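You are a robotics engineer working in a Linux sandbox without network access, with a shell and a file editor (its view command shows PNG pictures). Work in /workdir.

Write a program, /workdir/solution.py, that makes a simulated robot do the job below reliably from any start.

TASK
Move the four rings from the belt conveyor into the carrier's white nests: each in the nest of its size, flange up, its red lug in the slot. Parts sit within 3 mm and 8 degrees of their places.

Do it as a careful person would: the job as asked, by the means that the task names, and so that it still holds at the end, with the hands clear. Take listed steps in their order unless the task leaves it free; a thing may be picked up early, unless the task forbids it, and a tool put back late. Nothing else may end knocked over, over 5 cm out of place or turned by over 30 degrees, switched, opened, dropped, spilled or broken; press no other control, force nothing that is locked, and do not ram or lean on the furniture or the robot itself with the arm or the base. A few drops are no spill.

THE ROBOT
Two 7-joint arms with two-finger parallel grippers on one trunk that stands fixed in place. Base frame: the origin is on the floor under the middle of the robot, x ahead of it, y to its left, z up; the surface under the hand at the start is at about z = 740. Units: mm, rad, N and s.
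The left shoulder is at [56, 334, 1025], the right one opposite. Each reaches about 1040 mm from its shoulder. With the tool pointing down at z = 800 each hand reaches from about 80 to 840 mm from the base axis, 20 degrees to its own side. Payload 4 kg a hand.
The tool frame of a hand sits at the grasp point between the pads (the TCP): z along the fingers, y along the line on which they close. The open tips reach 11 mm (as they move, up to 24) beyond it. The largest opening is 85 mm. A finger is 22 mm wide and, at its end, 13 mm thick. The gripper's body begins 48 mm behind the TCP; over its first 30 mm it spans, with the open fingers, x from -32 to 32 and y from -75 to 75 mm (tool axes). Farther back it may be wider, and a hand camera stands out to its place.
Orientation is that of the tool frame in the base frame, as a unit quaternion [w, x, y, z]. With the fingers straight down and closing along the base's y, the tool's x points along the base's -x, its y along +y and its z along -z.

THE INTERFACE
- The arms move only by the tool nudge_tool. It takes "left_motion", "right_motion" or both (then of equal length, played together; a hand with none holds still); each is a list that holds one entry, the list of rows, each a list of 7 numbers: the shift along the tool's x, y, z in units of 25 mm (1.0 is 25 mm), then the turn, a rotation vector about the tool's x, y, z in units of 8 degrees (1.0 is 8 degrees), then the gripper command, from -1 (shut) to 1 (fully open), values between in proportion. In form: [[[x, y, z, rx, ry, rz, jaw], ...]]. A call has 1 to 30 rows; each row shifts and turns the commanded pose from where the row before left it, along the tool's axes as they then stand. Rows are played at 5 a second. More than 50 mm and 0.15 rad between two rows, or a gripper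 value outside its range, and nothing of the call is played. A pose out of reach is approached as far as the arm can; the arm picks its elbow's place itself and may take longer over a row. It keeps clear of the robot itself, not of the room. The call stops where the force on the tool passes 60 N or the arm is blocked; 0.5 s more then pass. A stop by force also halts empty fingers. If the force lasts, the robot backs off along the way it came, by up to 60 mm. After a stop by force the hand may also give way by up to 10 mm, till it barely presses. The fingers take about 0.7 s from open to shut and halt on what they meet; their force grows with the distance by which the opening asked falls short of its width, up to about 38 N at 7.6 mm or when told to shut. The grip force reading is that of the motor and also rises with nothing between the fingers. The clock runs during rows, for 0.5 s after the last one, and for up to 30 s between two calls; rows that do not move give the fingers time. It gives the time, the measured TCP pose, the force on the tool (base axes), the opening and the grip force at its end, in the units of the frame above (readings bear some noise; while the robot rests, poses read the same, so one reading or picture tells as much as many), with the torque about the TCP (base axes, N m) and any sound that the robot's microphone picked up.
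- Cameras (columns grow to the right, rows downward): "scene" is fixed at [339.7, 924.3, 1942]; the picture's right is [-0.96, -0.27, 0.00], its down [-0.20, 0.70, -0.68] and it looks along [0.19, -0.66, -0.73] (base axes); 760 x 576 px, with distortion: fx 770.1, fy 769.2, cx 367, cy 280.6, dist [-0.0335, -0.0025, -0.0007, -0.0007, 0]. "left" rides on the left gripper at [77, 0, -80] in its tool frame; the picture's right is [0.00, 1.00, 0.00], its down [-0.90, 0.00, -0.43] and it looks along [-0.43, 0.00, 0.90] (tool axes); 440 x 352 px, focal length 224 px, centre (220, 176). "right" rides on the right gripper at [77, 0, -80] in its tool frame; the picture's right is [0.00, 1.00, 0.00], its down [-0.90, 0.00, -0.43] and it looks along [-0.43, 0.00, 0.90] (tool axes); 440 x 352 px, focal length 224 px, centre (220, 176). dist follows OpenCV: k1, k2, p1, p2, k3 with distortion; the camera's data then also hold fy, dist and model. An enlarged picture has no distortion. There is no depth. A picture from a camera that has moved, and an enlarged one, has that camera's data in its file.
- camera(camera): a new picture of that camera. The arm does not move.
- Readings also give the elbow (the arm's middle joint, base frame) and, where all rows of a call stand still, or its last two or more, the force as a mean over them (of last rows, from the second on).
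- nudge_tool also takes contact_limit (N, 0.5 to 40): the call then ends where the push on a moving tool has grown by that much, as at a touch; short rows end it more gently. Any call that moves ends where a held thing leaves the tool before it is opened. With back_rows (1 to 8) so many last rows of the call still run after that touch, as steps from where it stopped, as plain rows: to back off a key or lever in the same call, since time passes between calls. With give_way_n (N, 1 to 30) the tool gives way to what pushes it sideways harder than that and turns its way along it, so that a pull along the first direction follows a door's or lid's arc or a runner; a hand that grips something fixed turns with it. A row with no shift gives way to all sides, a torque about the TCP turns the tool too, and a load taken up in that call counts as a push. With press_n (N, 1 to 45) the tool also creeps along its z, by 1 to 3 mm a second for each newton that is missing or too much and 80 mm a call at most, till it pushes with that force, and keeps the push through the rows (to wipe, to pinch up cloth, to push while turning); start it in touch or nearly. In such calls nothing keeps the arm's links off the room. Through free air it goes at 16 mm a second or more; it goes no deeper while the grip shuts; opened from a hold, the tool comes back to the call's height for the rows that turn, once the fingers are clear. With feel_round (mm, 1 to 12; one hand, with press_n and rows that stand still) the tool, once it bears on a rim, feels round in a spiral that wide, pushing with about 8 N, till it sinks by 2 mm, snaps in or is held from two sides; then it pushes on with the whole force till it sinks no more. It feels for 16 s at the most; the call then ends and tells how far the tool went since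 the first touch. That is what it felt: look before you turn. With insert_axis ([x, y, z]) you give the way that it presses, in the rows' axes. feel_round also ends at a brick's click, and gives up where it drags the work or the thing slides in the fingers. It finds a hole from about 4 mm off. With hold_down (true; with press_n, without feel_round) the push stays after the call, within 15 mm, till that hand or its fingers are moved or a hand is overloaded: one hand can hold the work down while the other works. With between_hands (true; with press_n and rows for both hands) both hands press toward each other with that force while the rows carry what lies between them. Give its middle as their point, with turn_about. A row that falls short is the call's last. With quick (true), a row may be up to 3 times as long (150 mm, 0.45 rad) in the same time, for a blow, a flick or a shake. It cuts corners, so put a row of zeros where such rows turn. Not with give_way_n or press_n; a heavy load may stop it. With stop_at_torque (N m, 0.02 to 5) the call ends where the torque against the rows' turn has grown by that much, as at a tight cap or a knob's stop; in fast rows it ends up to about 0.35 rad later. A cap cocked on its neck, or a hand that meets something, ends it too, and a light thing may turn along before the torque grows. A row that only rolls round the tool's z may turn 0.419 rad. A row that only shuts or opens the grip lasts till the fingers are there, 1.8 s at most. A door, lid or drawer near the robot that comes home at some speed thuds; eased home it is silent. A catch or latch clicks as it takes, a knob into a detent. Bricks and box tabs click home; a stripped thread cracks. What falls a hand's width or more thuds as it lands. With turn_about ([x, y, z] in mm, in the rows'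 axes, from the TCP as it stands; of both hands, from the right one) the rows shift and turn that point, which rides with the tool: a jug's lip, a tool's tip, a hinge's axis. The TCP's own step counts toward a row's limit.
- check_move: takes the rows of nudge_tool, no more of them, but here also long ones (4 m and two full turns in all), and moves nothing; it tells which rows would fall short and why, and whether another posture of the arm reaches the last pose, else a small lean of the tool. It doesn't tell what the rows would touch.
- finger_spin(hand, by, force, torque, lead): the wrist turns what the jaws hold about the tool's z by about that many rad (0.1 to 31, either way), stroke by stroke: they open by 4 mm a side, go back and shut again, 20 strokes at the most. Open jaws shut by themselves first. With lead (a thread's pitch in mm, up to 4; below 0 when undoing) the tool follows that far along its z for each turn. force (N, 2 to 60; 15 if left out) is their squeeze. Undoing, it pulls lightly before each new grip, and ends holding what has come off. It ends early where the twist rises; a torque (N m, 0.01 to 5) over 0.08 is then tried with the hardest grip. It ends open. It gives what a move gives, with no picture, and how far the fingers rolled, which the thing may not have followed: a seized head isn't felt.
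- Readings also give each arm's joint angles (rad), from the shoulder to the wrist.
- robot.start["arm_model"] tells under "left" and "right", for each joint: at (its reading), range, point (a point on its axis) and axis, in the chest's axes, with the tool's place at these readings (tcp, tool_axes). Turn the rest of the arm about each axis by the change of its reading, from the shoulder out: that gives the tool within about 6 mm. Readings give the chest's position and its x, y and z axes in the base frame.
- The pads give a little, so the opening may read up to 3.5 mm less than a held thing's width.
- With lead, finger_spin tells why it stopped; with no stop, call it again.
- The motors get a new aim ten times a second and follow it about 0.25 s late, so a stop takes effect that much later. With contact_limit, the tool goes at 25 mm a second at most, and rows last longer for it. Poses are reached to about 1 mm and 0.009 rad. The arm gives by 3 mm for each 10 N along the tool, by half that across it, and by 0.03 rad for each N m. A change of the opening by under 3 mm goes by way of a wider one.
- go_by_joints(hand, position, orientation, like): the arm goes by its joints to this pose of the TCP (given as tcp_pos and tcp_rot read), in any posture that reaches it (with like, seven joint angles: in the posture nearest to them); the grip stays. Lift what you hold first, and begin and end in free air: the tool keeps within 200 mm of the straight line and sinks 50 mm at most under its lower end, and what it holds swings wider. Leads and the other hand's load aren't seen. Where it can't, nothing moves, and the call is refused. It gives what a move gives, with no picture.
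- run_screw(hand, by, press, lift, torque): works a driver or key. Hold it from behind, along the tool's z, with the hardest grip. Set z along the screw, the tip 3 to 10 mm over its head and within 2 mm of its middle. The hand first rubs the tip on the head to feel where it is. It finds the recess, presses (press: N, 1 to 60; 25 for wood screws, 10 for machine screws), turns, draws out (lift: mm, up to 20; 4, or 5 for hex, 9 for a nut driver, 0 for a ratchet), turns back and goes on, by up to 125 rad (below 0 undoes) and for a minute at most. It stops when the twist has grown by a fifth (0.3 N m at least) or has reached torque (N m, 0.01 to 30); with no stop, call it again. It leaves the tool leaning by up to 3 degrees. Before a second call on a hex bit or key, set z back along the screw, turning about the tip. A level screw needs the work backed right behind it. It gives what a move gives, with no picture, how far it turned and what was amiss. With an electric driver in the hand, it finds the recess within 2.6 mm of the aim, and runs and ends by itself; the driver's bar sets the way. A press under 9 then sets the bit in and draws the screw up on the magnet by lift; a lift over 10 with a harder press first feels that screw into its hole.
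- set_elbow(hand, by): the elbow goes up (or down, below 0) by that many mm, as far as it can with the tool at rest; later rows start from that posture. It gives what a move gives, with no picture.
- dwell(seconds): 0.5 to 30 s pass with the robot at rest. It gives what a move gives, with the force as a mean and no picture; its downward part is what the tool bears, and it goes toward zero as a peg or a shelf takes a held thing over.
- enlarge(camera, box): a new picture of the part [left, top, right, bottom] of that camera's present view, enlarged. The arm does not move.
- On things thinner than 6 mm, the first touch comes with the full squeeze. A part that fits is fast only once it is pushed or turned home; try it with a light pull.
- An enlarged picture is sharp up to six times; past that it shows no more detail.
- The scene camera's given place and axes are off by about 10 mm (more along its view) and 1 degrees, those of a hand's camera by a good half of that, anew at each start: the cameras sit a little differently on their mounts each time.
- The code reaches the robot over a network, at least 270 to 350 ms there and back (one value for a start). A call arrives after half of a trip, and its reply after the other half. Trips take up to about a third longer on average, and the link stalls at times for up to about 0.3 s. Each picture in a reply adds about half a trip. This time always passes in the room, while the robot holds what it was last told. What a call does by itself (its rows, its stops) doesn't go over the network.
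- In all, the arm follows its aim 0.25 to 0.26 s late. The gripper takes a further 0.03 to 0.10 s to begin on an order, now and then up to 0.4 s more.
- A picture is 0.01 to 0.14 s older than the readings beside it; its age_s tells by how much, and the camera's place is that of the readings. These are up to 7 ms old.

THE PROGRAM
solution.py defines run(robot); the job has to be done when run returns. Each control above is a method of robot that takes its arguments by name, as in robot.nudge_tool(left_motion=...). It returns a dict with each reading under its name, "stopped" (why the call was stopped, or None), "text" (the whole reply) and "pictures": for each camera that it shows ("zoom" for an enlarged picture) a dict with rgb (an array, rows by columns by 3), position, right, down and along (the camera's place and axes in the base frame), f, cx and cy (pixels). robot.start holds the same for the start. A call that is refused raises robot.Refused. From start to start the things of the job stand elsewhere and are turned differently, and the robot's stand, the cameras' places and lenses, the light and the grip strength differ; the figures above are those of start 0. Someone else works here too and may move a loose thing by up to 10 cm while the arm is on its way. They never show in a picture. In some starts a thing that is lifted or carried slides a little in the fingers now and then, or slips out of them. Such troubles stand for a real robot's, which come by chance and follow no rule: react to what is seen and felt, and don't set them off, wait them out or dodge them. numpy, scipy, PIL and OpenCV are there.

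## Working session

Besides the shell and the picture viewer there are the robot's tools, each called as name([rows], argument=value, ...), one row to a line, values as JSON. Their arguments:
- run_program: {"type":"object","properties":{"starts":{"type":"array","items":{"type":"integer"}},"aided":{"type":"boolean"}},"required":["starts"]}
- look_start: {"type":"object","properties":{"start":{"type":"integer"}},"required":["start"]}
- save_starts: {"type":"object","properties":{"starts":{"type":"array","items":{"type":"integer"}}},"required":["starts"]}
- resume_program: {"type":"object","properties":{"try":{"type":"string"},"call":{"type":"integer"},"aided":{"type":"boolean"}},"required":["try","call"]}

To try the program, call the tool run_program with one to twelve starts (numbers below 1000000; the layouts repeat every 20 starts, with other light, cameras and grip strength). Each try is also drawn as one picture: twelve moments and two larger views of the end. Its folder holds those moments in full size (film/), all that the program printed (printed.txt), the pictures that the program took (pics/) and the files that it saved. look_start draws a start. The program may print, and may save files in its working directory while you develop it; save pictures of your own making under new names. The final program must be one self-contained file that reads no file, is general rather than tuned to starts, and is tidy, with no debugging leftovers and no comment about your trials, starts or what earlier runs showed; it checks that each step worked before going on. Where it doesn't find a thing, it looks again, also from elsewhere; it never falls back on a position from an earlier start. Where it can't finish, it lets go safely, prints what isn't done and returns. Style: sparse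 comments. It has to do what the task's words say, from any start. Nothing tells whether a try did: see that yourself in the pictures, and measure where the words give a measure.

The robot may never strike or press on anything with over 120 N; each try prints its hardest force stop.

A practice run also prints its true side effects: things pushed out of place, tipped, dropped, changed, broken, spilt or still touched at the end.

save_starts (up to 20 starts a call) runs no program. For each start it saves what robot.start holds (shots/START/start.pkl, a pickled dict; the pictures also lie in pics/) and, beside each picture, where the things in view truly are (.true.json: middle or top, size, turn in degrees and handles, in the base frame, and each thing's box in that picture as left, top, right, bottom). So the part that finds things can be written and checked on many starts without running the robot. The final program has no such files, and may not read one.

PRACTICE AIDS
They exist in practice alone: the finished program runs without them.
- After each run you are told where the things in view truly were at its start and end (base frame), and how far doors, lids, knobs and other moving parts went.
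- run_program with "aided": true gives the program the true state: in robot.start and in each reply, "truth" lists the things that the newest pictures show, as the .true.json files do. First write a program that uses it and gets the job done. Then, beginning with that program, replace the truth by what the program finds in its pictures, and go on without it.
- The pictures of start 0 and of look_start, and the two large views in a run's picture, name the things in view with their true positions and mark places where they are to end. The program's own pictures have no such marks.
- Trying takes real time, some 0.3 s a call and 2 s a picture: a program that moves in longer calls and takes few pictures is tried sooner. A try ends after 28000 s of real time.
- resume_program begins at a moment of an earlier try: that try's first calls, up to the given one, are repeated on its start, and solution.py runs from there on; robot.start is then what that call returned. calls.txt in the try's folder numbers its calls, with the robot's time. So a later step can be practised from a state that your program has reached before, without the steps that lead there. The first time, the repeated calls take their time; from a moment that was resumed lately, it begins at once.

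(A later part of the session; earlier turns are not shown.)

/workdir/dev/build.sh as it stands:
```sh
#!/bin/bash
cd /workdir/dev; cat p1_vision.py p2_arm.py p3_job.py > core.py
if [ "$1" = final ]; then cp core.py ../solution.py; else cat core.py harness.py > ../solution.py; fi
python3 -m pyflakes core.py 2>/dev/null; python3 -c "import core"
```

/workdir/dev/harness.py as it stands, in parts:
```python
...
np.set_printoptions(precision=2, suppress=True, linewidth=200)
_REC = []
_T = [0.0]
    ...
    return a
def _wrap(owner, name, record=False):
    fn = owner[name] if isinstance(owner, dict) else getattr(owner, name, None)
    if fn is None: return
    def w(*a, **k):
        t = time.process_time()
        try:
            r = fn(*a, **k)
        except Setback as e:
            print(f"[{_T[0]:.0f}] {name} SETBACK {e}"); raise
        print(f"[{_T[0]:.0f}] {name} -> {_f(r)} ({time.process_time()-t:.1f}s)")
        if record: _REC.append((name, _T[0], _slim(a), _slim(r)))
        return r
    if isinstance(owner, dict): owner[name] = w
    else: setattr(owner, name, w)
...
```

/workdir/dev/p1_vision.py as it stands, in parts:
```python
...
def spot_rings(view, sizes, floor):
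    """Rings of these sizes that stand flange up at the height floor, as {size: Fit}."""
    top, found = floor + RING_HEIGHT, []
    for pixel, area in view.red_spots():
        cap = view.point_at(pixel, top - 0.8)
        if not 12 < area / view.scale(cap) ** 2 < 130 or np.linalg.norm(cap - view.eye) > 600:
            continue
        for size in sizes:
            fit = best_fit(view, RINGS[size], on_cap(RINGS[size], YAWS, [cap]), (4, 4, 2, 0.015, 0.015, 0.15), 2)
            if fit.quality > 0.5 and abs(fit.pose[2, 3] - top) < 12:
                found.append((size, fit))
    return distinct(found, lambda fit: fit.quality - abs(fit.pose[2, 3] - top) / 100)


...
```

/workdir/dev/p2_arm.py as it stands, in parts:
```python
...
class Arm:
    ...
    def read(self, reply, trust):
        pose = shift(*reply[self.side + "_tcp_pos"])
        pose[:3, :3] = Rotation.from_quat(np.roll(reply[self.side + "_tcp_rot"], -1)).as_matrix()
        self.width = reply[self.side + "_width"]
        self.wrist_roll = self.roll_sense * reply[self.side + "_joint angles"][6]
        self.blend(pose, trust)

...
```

View /workdir/runs/007_start2/film.png

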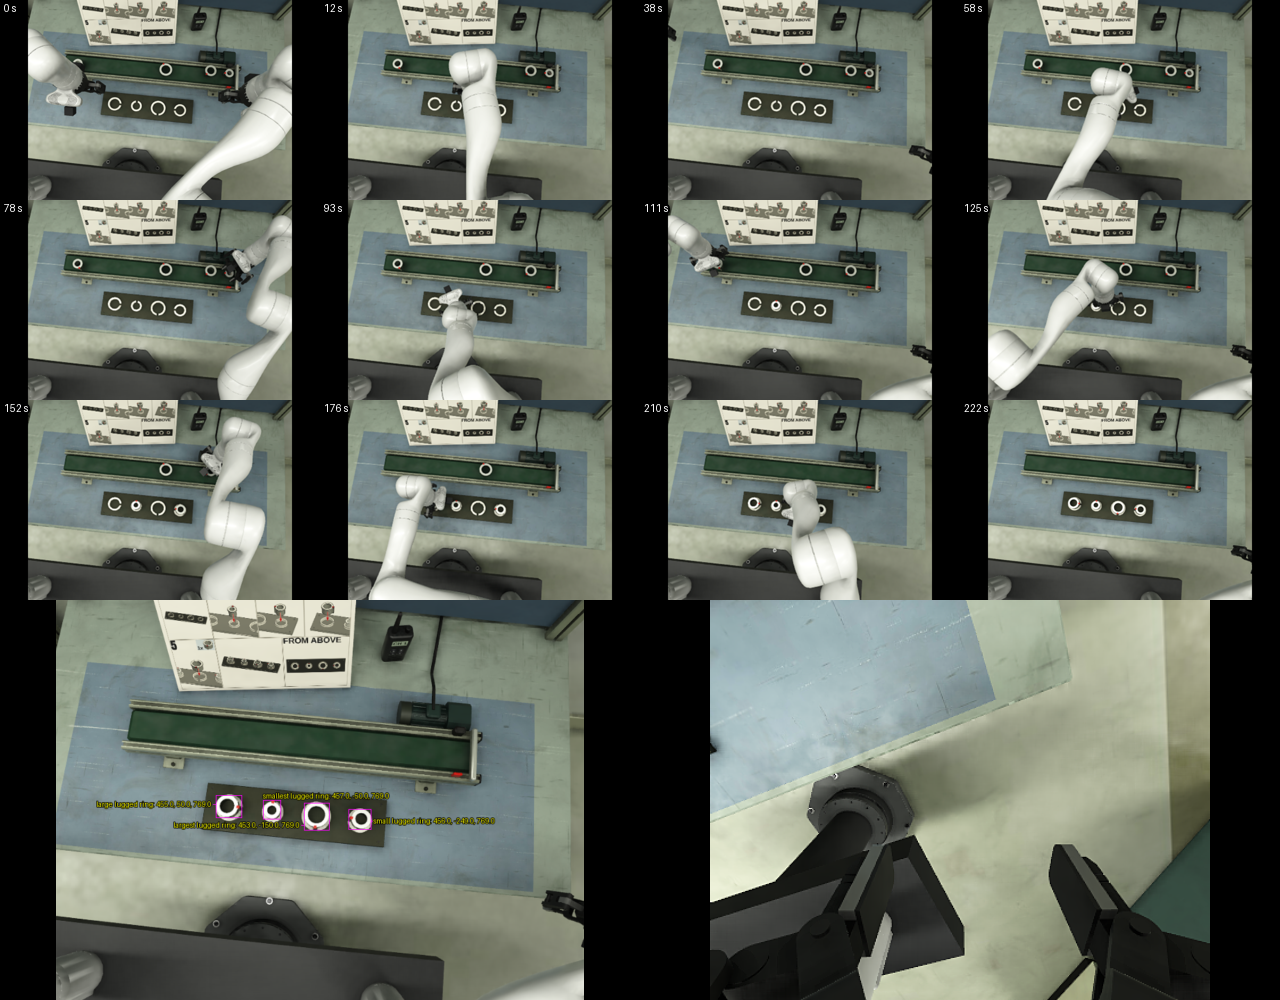

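```bash
cd /workdir; grep -v truth runs/007_start2/printed.txt | cut -c1-210 | head -62
```

```text
[0] spot_nests -> {2:q0.75(451.8,53.7,763.9 yaw -89.4 tilt 0.1), 1:q0.68(454.6,-246.3,762.6 yaw 93.6 tilt 0.1)} (0.4s)
[0] spot_nests -> {1:q0.64(454.9,-244.6,764.3 yaw 89.7 tilt 0.2)} (0.3s)
   #1 l 26r [292.0, 606.5, 986.4] F [0.0, 0.1, 0.3] w 84.9 q [-0.5  0.2  0.5  1.9 -0.1  1.1  0.6]  
   #2 r 23r [473.1, -131.4, 990.1] F [0.3, 0.4, 0.0] w 85.2 q [ 0.8  0.4  0.5  1.6 -0.2  1.2 -0.3]  
[12] spot_nests -> {0:q0.77(454.4,-53.5,764.8 yaw 1.0 tilt 0.2), 3:q0.72(455.1,-153.8,765.5 yaw 178.9 tilt 0.2), 2:q0.69(453.8,47.4,764.4 yaw -91.2 tilt 0.2)} (0.3s)
   #4 r 13r [293.9, -603.2, 983.6] F [0.5, 0.4, -0.4] w 85.2 q [-0.1  0.3  0.9  1.9 -0.2  1.1  0.8]  
   #5 l 24r [452.6, -76.7, 904.3] F [0.9, -1.2, -0.6] w 84.9 q [ 0.6  0.8 -0.5  1.2  0.4  1.2  1.9]  
[23] spot_nests -> {1:q0.87(452.9,-244.1,763.6 yaw 90.8 tilt 0.1), 2:q0.84(451.5,54.8,761.5 yaw -90.0 tilt 0.1), 0:q0.80(452.0,-44.8,762.5 yaw 1.1 tilt 0.1), 3:q0.76(452.4,-144.6,763.1 yaw -179.5 tilt 0.0)} (0.
   #7 l 14r [455.6, -73.9, 904.0] F [0.2, -0.6, 0.1] w 84.9 q [ 0.8  0.7 -0.   1.3  0.   1.2  0.3]  
[27] spot_nests -> {2:q0.81(451.7,46.1,762.1 yaw -89.8 tilt 0.2), 0:q0.74(452.7,-54.1,762.3 yaw 1.3 tilt 0.1)} (0.2s)
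   #9 l 14r [453.5, -75.6, 903.3] F [-0.5, 0.2, -0.6] w 84.9 q [ 1.   0.7  0.5  1.3 -0.3  1.2 -1.4]  
[32] spot_nests -> {3:q0.82(460.3,-150.0,761.8 yaw 179.8 tilt 0.1), 0:q0.80(459.5,-50.4,761.8 yaw 0.3 tilt 0.2), 2:q0.80(458.6,49.5,761.4 yaw -90.1 tilt 0.2)} (0.3s)
[32] calibrate -> ((-5.7,2.7,0.6 yaw 0.3 tilt 0.3), {0:(455.1,-49.2,762.5 yaw 0.6 tilt 0.0), 1:(455.9,-248.6,762.5 yaw 90.9 tilt 0.0), 2:(454.5,50.5,762.5 yaw -90.1 tilt 0.0), 3:(455.5,-149.1,762.5 yaw -179.8 t
   #11 l 8r [644.3, 129.8, 990.5] F [0.5, -0.8, 0.0] w 84.9 q [ 0.4  0.8  0.3  0.8 -0.2  1.5 -0.2]  
[35] spot_rings -> {} (0.2s)
[35] spot_conveyor -> None (0.0s)
   #13 l 7r [643.1, 390.5, 988.3] F [0.1, -1.3, 0.0] w 84.9 q [ 0.   0.7  0.3  1.  -0.2  1.4  0.2]  
[38] spot_rings -> {1:q0.58(607.4,221.7,833.5 yaw -152.8 tilt 0.1)} (0.2s)
[38] spot_rings -> {1:q0.76(607.2,222.5,832.9 yaw -150.6 tilt 0.6)} (0.3s)
[38] spot_conveyor -> None (0.0s)
   #16 l 11r [292.1, 606.7, 985.8] F [-0.3, -0.5, 0.0] w 84.9 q [-0.5  0.2  0.5  1.9 -0.1  1.1  0.6]  
   #17 r 22r [453.3, -124.3, 901.7] F [-0.4, 0.7, -0.8] w 85.2 q [ 0.5  0.5  0.   1.7 -0.   0.9  2.2]  
[49] spot_nests -> {2:q0.81(456.9,55.2,763.3 yaw -90.1 tilt 0.1), 1:q0.78(457.3,-246.5,765.4 yaw 89.3 tilt 0.1), 0:q0.74(456.7,-45.4,765.5 yaw 0.8 tilt 0.2), 3:q0.71(456.7,-145.3,766.7 yaw -179.1 tilt 0.1)} (0.
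   #19 r 14r [457.6, -123.4, 902.3] F [1.4, -1.0, -0.1] w 85.2 q [ 0.8  0.5  0.5  1.7 -0.3  1.   0.6]  
[53] spot_nests -> {2:q0.86(458.5,49.0,764.6 yaw -89.5 tilt 0.2), 1:q0.85(458.6,-252.4,764.0 yaw 91.2 tilt 0.2), 0:q0.83(458.8,-51.5,765.1 yaw 0.6 tilt 0.2), 3:q0.75(458.9,-151.6,765.3 yaw -180.0 tilt 0.2)} (0.
   #21 r 14r [454.7, -124.1, 902.5] F [0.4, -0.3, 0.7] w 85.2 q [ 1.1  0.7  1.   1.8 -0.6  1.1 -1.1]  
[58] spot_nests -> {1:q0.77(450.8,-252.6,763.8 yaw 90.7 tilt 0.1), 0:q0.77(450.3,-51.8,765.3 yaw -1.2 tilt 0.2), 3:q0.73(450.6,-152.4,765.8 yaw 179.9 tilt 0.2), 2:q0.72(449.7,49.5,765.2 yaw -88.7 tilt 0.4)} (0.
[58] calibrate -> ((-5.7,0.7,3.4 yaw 0.2 tilt 0.4), {0:(455.1,-49.4,762.5 yaw 0.4 tilt 0.0), 1:(455.1,-249.4,762.5 yaw 90.4 tilt 0.0), 2:(455.1,50.6,762.5 yaw -89.8 tilt 0.0), 3:(455.1,-149.4,762.5 yaw -179.9 t
   #23 r 9r [644.7, -129.4, 989.0] F [1.0, 0.3, -0.3] w 85.2 q [ 0.6  0.9  0.7  0.8 -0.5  1.6 -0.1]  
[61] spot_rings -> {2:q0.52(633.5,-364.8,834.6 yaw 146.1 tilt 0.4), 3:q0.51(618.9,-166.4,835.9 yaw 24.9 tilt 0.2)} (0.3s)
[61] spot_rings -> {2:q0.86(633.4,-363.9,835.1 yaw 135.6 tilt 0.7)} (0.2s)
[61] spot_rings -> {3:q0.80(618.3,-167.4,833.9 yaw 26.6 tilt 0.5)} (0.2s)
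[61] spot_conveyor -> None (0.1s)
   #27 r 7r [642.3, -389.7, 991.0] F [-0.2, 0.1, -0.3] w 85.2 q [ 0.2  0.8  0.7  1.  -0.5  1.5  0.4]  
[65] spot_rings -> {2:q0.59(633.5,-364.2,834.6 yaw 133.8 tilt 0.7), 0:q0.56(630.9,-446.1,835.5 yaw 101.1 tilt 0.0), 3:q0.52(618.9,-168.3,833.9 yaw 25.5 tilt 0.3)} (0.5s)
[65] spot_rings -> {0:q0.83(630.6,-446.3,834.0 yaw 95.1 tilt 0.1)} (0.4s)
[65] spot_conveyor -> (615.6,-452.6,800.0 yaw -3.0 tilt 0.0) (0.1s)
[65] plan -> (7.5, 'right', 30, 18, 19, 8) (0.9s)
   #30 r 18r [631.4, -448.5, 878.7] F [0.6, 0.2, -0.4] w 54.4 q [-0.3  1.   0.1  0.8 -0.3  1.6  2.6]  
[73] spot_rings -> {2:q0.65(632.5,-363.0,834.3 yaw 134.7 tilt 0.3), 0:q0.60(629.5,-445.0,835.3 yaw 94.3 tilt 0.4)} (0.3s)
[73] spot_rings -> {0:q0.84(629.5,-445.4,834.1 yaw 94.7 tilt 0.1)} (0.1s)
[73] plan -> (7.5, 'right', 30, 18, 19, 8) (0.6s)
   #33 r 1r [629.8, -445.9, 864.7] F [-0.5, -0.8, -0.1] w 54.1 q [-0.3  1.   0.1  0.9 -0.3  1.5  2.6]  
   #34 r 7r [631.1, -447.1, 835.3] F [0.8, 1.1, -1.0] w 54.1 q [-0.3  1.   0.1  0.9 -0.3  1.5  2.6] 6 
[78] see_ring -> (629.6,-445.4,835.0 yaw 94.5 tilt 0.4) (0.2s)
   #36 r 2r [631.1, -446.9, 837.6] F [-0.5, 0.5, 2.8] w 37.4 q [-0.3  1.   0.1  0.9 -0.3  1.5  2.6]  
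[80] pick -> None (0.2s)
   #37 r 30r [455.2, -49.6, 867.3] F [0.4, 0.0, -0.3] w 37.4 q [ 1.1  0.5  0.6  2.  -0.6  0.5  0.5]  
   #38 r 4r [453.4, -48.1, 810.5] F [0.4, 0.7, -0.4] w 37.4 q [ 0.9  0.6  0.4  2.  -0.8  0.3  0.6]  
[89] see_ring -> (455.6,-48.5,809.4 yaw 0.3 tilt 0.4) (0.1s)
[89] sight -> ((-2.1,-0.8,2.9 yaw 30.3 tilt 18.2), (456.4,-50.2,763.9 yaw 0.0 tilt 0.0)) (0.2s)
   #40 r 2r [454.3, -51.5, 804.4] F [-0.6, 0.2, -0.9] w 37.4 q [ 0.9  0.6  0.4  2.1 -0.8  0.3  0.6]  
[91] see_ring -> (456.4,-50.4,802.1 yaw 0.1 tilt 0.3) (0.1s)
[91] sight -> ((-2.1,-0.9,3.0 yaw 30.3 tilt 18.4), (455.1,-49.4,762.5 yaw 0.4 tilt 0.0)) (0.2s)
   #42 r 1r [453.1, -50.4, 804.4] F [-0.1, -0.3, -1.5] w 37.4 q [ 0.9  0.6  0.4  2.1 -0.8  0.2  0.6]  
[93] see_ring -> (455.2,-49.4,801.3 yaw 0.4 tilt 0.1) (0.2s)
[93] sight -> ((-2.1,-0.9,3.0 yaw 30.2 tilt 18.4), (455.1,-49.4,762.5 yaw 0.4 tilt 0.0)) (0.3s)
   #44 r 7r [453.4, -50.1, 789.0] F [-0.2, -0.6, 2.7] w 37.4 q [ 0.8  0.6  0.3  2.1 -0.8  0.2  0.7] 14 
[96] see_ring -> (455.4,-49.4,785.3 yaw -0.5 tilt 0.3) (0.1s)
[96] sight -> ((-2.1,-0.9,3.0 yaw 31.1 tilt 18.7), (455.1,-49.4,762.5 yaw 0.4 tilt 0.0)) (0.1s)
[96] insert -> None (0.8s)
   #46 r 2r [453.4, -49.8, 786.0] F [0.3, -0.3, 0.3] w 53.8 q [ 0.8  0.6  0.3  2.1 -0.8  0.2  0.7]  
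```

```bash
cd /workdir/dev; python3 - <<'EOF'
s=open('harness.py').read()
s=s.replace("_REC = []","import builtins\n_LOG = open('log.txt', 'w') if __name__ != 'core' else None\ndef _log(*a): builtins.print(*a, file=_LOG, flush=True)\ndef print(*a): _log('>>>', *a); builtins.print(f'[{_T[0]:.0f}]', *[str(x)[:150] for x in a])\n_REC = []")
head,tail=s.split("def _wrap(owner")
s=head+"def _wrap(owner"+tail.replace("print(","_log(")
open('harness.py','w').write(s)
s=open('p1_vision.py').read()
s=s.replace("if fit.quality > 0.5 and abs(fit.pose[2, 3] - top) < 12:","if fit.quality > 0.4 and abs(fit.pose[2, 3] - top) < 12:")
open('p1_vision.py','w').write(s)
EOF
./build.sh
```

```text
(no output)
```

run_program(starts=[0,1,3,5,6,7,8,9,10,11,12,13], aided=true)

```text
start 0: the program ran to its end; ended at 207 s after 124 calls; force stops 0; side effects: none; picture: runs/008_start0/film.png
truly, at the start (base frame, mm): smallest lugged ring middle [657.0, -218.0, 817.0], turned 7.0 degrees; small lugged ring middle [687.0, 227.0, 817.0], turned 119.0 degrees; large lugged ring middle [677.0, 130.0, 817.0], turned -101.0 degrees; largest lugged ring middle [669.0, -19.0, 817.0], turned 110.0 degrees; nest carrier middle [505.0, -100.0, 751.0], turned -90.0 degrees
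truly, at the end (base frame, mm): smallest lugged ring middle [506.0, -50.0, 769.0], turned 0.0 degrees; small lugged ring middle [505.0, -248.0, 769.0], turned 90.0 degrees; large lugged ring middle [505.0, 48.0, 769.0], turned -89.0 degrees; largest lugged ring middle [503.0, -150.0, 769.0], turned 180.0 degrees

start 1: the program ran to its end; ended at 237 s after 137 calls; force stops 0; side effects: none; picture: runs/008_start1/film.png
truly, at the start (base frame, mm): smallest lugged ring middle [558.0, 91.0, 817.0], turned -27.0 degrees; small lugged ring middle [556.0, 428.0, 817.0], turned 41.0 degrees; large lugged ring middle [559.0, -39.0, 817.0], turned -70.0 degrees; largest lugged ring middle [570.0, 191.0, 817.0], turned -91.0 degrees; nest carrier middle [405.0, 100.0, 751.0], turned -90.0 degrees; two-way radio middle [830.0, -100.0, 832.0], turned -80.0 degrees; leaflet middle [764.0, 230.0, 873.0], turned -95.0 degrees
truly, at the end (base frame, mm): smallest lugged ring middle [407.0, 150.0, 769.0], turned 0.0 degrees; small lugged ring middle [404.0, -49.0, 769.0], turned 90.0 degrees; large lugged ring middle [405.0, 249.0, 769.0], turned -90.0 degrees; largest lugged ring middle [398.0, 90.0, 776.0], turned -157.0 degrees
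[177] largest ring: it was lost on the way: stopped in row 24 (left hand): the held thing left the tool; the commanded pose is now the measured one
[202] largest ring: it is no longer where it was
[228] largest ring: it is no longer where it was

start 3: the program ran to its end; ended at 213 s after 114 calls; force stops 0; side effects: none; picture: runs/008_start3/film.png
truly, at the start (base frame, mm): smallest lugged ring middle [641.0, -349.0, 817.0], turned -155.0 degrees; small lugged ring middle [635.0, 217.0, 817.0], turned 154.0 degrees; large lugged ring middle [617.0, -160.0, 817.0], turned 84.0 degrees; largest lugged ring middle [617.0, 48.0, 817.0], turned 108.0 degrees; nest carrier middle [455.0, -50.0, 751.0], turned -90.0 degrees
truly, at the end (base frame, mm): smallest lugged ring middle [457.0, 0.0, 769.0], turned -1.0 degrees; small lugged ring middle [455.0, -198.0, 769.0], turned 89.0 degrees; largest lugged ring middle [454.0, -100.0, 769.0], turned 180.0 degrees

start 5: the program ran to its end; ended at 461 s after 254 calls; force stops 1, the hardest at 63 N; side effects: rl small on the floor; picture: runs/008_start5/film.png
truly, at the start (base frame, mm): smallest lugged ring middle [596.0, -224.0, 817.0], turned -125.0 degrees; small lugged ring middle [600.0, 125.0, 817.0], turned -87.0 degrees; large lugged ring middle [637.0, -122.0, 817.0], turned 86.0 degrees; largest lugged ring middle [609.0, -27.0, 817.0], turned 129.0 degrees; nest carrier middle [455.0, -50.0, 751.0], turned -90.0 degrees; two-way radio middle [880.0, -250.0, 832.0], turned -80.0 degrees
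truly, at the end (base frame, mm): smallest lugged ring middle [471.0, -155.0, 769.0], turned 128.0 degrees; large lugged ring middle [455.0, 99.0, 769.0], turned -90.0 degrees; largest lugged ring middle [453.0, -100.0, 769.0], turned 179.0 degrees
[69] smallest ring: it was lost on the way: stopped in row 12 (right hand): the held thing left the tool; the commanded pose is now the measured one
[92] smallest ring: it was lost on the way: stopped in row 14 (right hand): the held thing left the tool; the commanded pose is now the measured one
[167] smallest ring: it isn't to be seen
[199] small ring: it isn't seen in the fingers
[272] small ring: it isn't to be seen
[340] small ring: it isn't to be seen
[442] largest ring: it doesn't go into its nest

start 6: the program ran to its end; ended at 343 s after 195 calls; force stops 0; side effects: none; picture: runs/008_start6/film.png
truly, at the start (base frame, mm): smallest lugged ring middle [598.0, -184.0, 817.0], turned 78.0 degrees; small lugged ring middle [610.0, 260.0, 817.0], turned 23.0 degrees; large lugged ring middle [614.0, -295.0, 817.0], turned 135.0 degrees; largest lugged ring middle [625.0, 33.0, 817.0], turned -57.0 degrees; nest carrier middle [455.0, 50.0, 751.0], turned -90.0 degrees; leaflet middle [904.0, 240.0, 873.0], turned -90.0 degrees
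truly, at the end (base frame, mm): smallest lugged ring middle [457.0, 100.0, 769.0], turned 0.0 degrees; small lugged ring middle [455.0, -99.0, 769.0], turned 90.0 degrees; largest lugged ring middle [460.0, -45.0, 776.0], turned -68.0 degrees
[193] largest ring: it was lost on the way: stopped in row 21 (left hand): the held thing left the tool; the commanded pose is now the measured one
[252] largest ring: the right hand didn't arrive: the hand fell short
[336] largest ring: it isn't to be seen

start 7: the program ran to its end; ended at 218 s after 118 calls; force stops 0; side effects: none; picture: runs/008_start7/film.png
truly, at the start (base frame, mm): smallest lugged ring middle [603.0, -66.0, 817.0], turned 141.0 degrees; small lugged ring middle [628.0, 278.0, 817.0], turned -100.0 degrees; large lugged ring middle [635.0, -194.0, 817.0], turned -132.0 degrees; largest lugged ring middle [614.0, 167.0, 817.0], turned -94.0 degrees; nest carrier middle [455.0, -50.0, 751.0], turned -90.0 degrees; leaflet middle [854.0, 11.0, 873.0], turned -88.0 degrees; two-way radio middle [880.0, -250.0, 832.0], turned -80.0 degrees
truly, at the end (base frame, mm): smallest lugged ring middle [457.0, 0.0, 769.0], turned 0.0 degrees; small lugged ring middle [455.0, -198.0, 769.0], turned 89.0 degrees; large lugged ring middle [455.0, 98.0, 769.0], turned -89.0 degrees; largest lugged ring middle [454.0, -100.0, 769.0], turned 179.0 degrees
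[179] largest ring: the right hand didn't arrive: the hand fell short

start 8: the program ran to its end; ended at 265 s after 150 calls; force stops 0; side effects: none; picture: runs/008_start8/film.png
truly, at the start (base frame, mm): smallest lugged ring middle [702.0, -268.0, 817.0], turned -178.0 degrees; small lugged ring middle [709.0, 43.0, 817.0], turned -25.0 degrees; large lugged ring middle [724.0, -46.0, 817.0], turned -25.0 degrees; largest lugged ring middle [725.0, 283.0, 817.0], turned -73.0 degrees; nest carrier middle [555.0, 50.0, 751.0], turned -90.0 degrees
truly, at the end (base frame, mm): smallest lugged ring middle [557.0, 101.0, 769.0], turned 0.0 degrees; small lugged ring middle [555.0, -99.0, 769.0], turned 89.0 degrees; large lugged ring middle [556.0, 199.0, 769.0], turned -90.0 degrees; largest lugged ring middle [553.0, 0.0, 769.0], turned -179.0 degrees
[92] smallest ring: it was lost on the way: stopped in row 10 (right hand): the held thing left the tool; the commanded pose is now the measured one
[197] large ring: it was lost on the way: stopped in row 13 (left hand): the held thing left the tool; the commanded pose is now the measured one

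start 9: the program ran to its end; ended at 465 s after 244 calls; force stops 0; side effects: none; picture: runs/008_start9/film.png
truly, at the start (base frame, mm): smallest lugged ring middle [591.0, -174.0, 817.0], turned -51.0 degrees; small lugged ring middle [555.0, 294.0, 817.0], turned -161.0 degrees; large lugged ring middle [571.0, -57.0, 817.0], turned -82.0 degrees; largest lugged ring middle [574.0, 138.0, 817.0], turned -50.0 degrees; nest carrier middle [405.0, 0.0, 751.0], turned -90.0 degrees; two-way radio middle [830.0, -200.0, 832.0], turned -80.0 degrees; leaflet middle [852.0, 173.0, 873.0], turned -90.0 degrees
truly, at the end (base frame, mm): smallest lugged ring middle [341.0, -261.0, 757.0], turned -102.0 degrees; small lugged ring middle [480.0, -84.0, 759.0], turned -1.0 degrees; large lugged ring middle [405.0, 148.0, 769.0], turned -91.0 degrees; largest lugged ring middle [404.0, -50.0, 769.0], turned 180.0 degrees
[81] smallest ring: it was lost on the way: stopped in row 9 (right hand): the held thing left the tool; the commanded pose is now the measured one
[152] smallest ring: it isn't to be seen
[221] smallest ring: it isn't to be seen
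[251] small ring: it was lost on the way: stopped in row 14 (left hand): the held thing left the tool; the commanded pose is now the measured one
[328] small ring: it isn't to be seen
[397] small ring: it isn't to be seen

start 10: the program ran to its end; ended at 219 s after 118 calls; force stops 0; side effects: none; picture: runs/008_start10/film.png
truly, at the start (base frame, mm): smallest lugged ring middle [666.0, -196.0, 817.0], turned 168.0 degrees; small lugged ring middle [651.0, 175.0, 817.0], turned -19.0 degrees; large lugged ring middle [678.0, -36.0, 817.0], turned 127.0 degrees; largest lugged ring middle [681.0, 273.0, 817.0], turned 54.0 degrees; nest carrier middle [505.0, 0.0, 751.0], turned -90.0 degrees; leaflet middle [922.0, 212.0, 873.0], turned -80.0 degrees
truly, at the end (base frame, mm): smallest lugged ring middle [506.0, 50.0, 769.0], turned -1.0 degrees; small lugged ring middle [505.0, -148.0, 769.0], turned 90.0 degrees; large lugged ring middle [505.0, 148.0, 769.0], turned -90.0 degrees; largest lugged ring middle [503.0, -50.0, 769.0], turned -180.0 degrees

start 11: the program ran to its end; ended at 344 s after 187 calls; force stops 0; side effects: none; picture: runs/008_start11/film.png
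truly, at the start (base frame, mm): smallest lugged ring middle [721.0, -413.0, 817.0], turned 7.0 degrees; small lugged ring middle [729.0, 76.0, 817.0], turned -150.0 degrees; large lugged ring middle [722.0, -279.0, 817.0], turned -73.0 degrees; largest lugged ring middle [719.0, -55.0, 817.0], turned -69.0 degrees; nest carrier middle [555.0, -100.0, 751.0], turned -90.0 degrees
truly, at the end (base frame, mm): smallest lugged ring middle [565.0, -389.0, 757.0], turned -122.0 degrees; small lugged ring middle [555.0, -248.0, 769.0], turned 90.0 degrees; large lugged ring middle [554.0, -92.0, 775.0], turned -75.0 degrees; largest lugged ring middle [554.0, -150.0, 769.0], turned 179.0 degrees
[79] smallest ring: it was lost on the way: stopped in row 8 (right hand): the held thing left the tool; the commanded pose is now the measured one
[100] smallest ring: it was lost on the way: stopped in row 20 (right hand): the held thing left the tool; the commanded pose is now the measured one
[152] smallest ring: the left hand didn't arrive: the hand fell short
[213] large ring: it was lost on the way: stopped in row 23 (right hand): the held thing left the tool; the commanded pose is now the measured one
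[252] large ring: it is no longer where it was
[279] large ring: it is no longer where it was

start 12: the program ran to its end; ended at 192 s after 115 calls; force stops 0; side effects: none; picture: runs/008_start12/film.png
truly, at the start (base frame, mm): smallest lugged ring middle [639.0, -289.0, 817.0], turned -154.0 degrees; small lugged ring middle [601.0, 119.0, 817.0], turned 25.0 degrees; large lugged ring middle [626.0, -195.0, 817.0], turned -18.0 degrees; largest lugged ring middle [633.0, -79.0, 818.0], turned 25.0 degrees; nest carrier middle [455.0, -100.0, 751.0], turned -90.0 degrees; leaflet middle [823.0, 103.0, 873.0], turned -100.0 degrees
truly, at the end (base frame, mm): small lugged ring middle [455.0, -248.0, 769.0], turned 90.0 degrees; largest lugged ring middle [453.0, -150.0, 769.0], turned 179.0 degrees

start 13: the program ran to its end; ended at 543 s after 290 calls; force stops 0; side effects: none; picture: runs/008_start13/film.png
truly, at the start (base frame, mm): smallest lugged ring middle [559.0, -158.0, 817.0], turned -175.0 degrees; small lugged ring middle [564.0, 188.0, 817.0], turned 133.0 degrees; large lugged ring middle [552.0, -83.0, 817.0], turned 138.0 degrees; largest lugged ring middle [569.0, 82.0, 817.0], turned 110.0 degrees; nest carrier middle [405.0, 0.0, 751.0], turned -90.0 degrees; leaflet middle [819.0, 138.0, 873.0], turned -95.0 degrees
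truly, at the end (base frame, mm): smallest lugged ring middle [372.0, 73.0, 773.0], turned 33.0 degrees; small lugged ring middle [546.0, 153.0, 820.0], turned 15.0 degrees; large lugged ring middle [404.0, 149.0, 769.0], turned -90.0 degrees; largest lugged ring middle [404.0, -50.0, 769.0], turned 179.0 degrees
[90] smallest ring: it isn't seen in the fingers
[201] smallest ring: it isn't to be seen
[280] smallest ring: it isn't to be seen
[298] small ring: it was lost on the way: stopped in row 8 (left hand): the held thing left the tool; the commanded pose is now the measured one
[372] small ring: it isn't to be seen
[450] small ring: it isn't to be seen
[512] largest ring: it was lost on the way: stopped in row 21 (right hand): the held thing left the tool; the commanded pose is now the measured one
```

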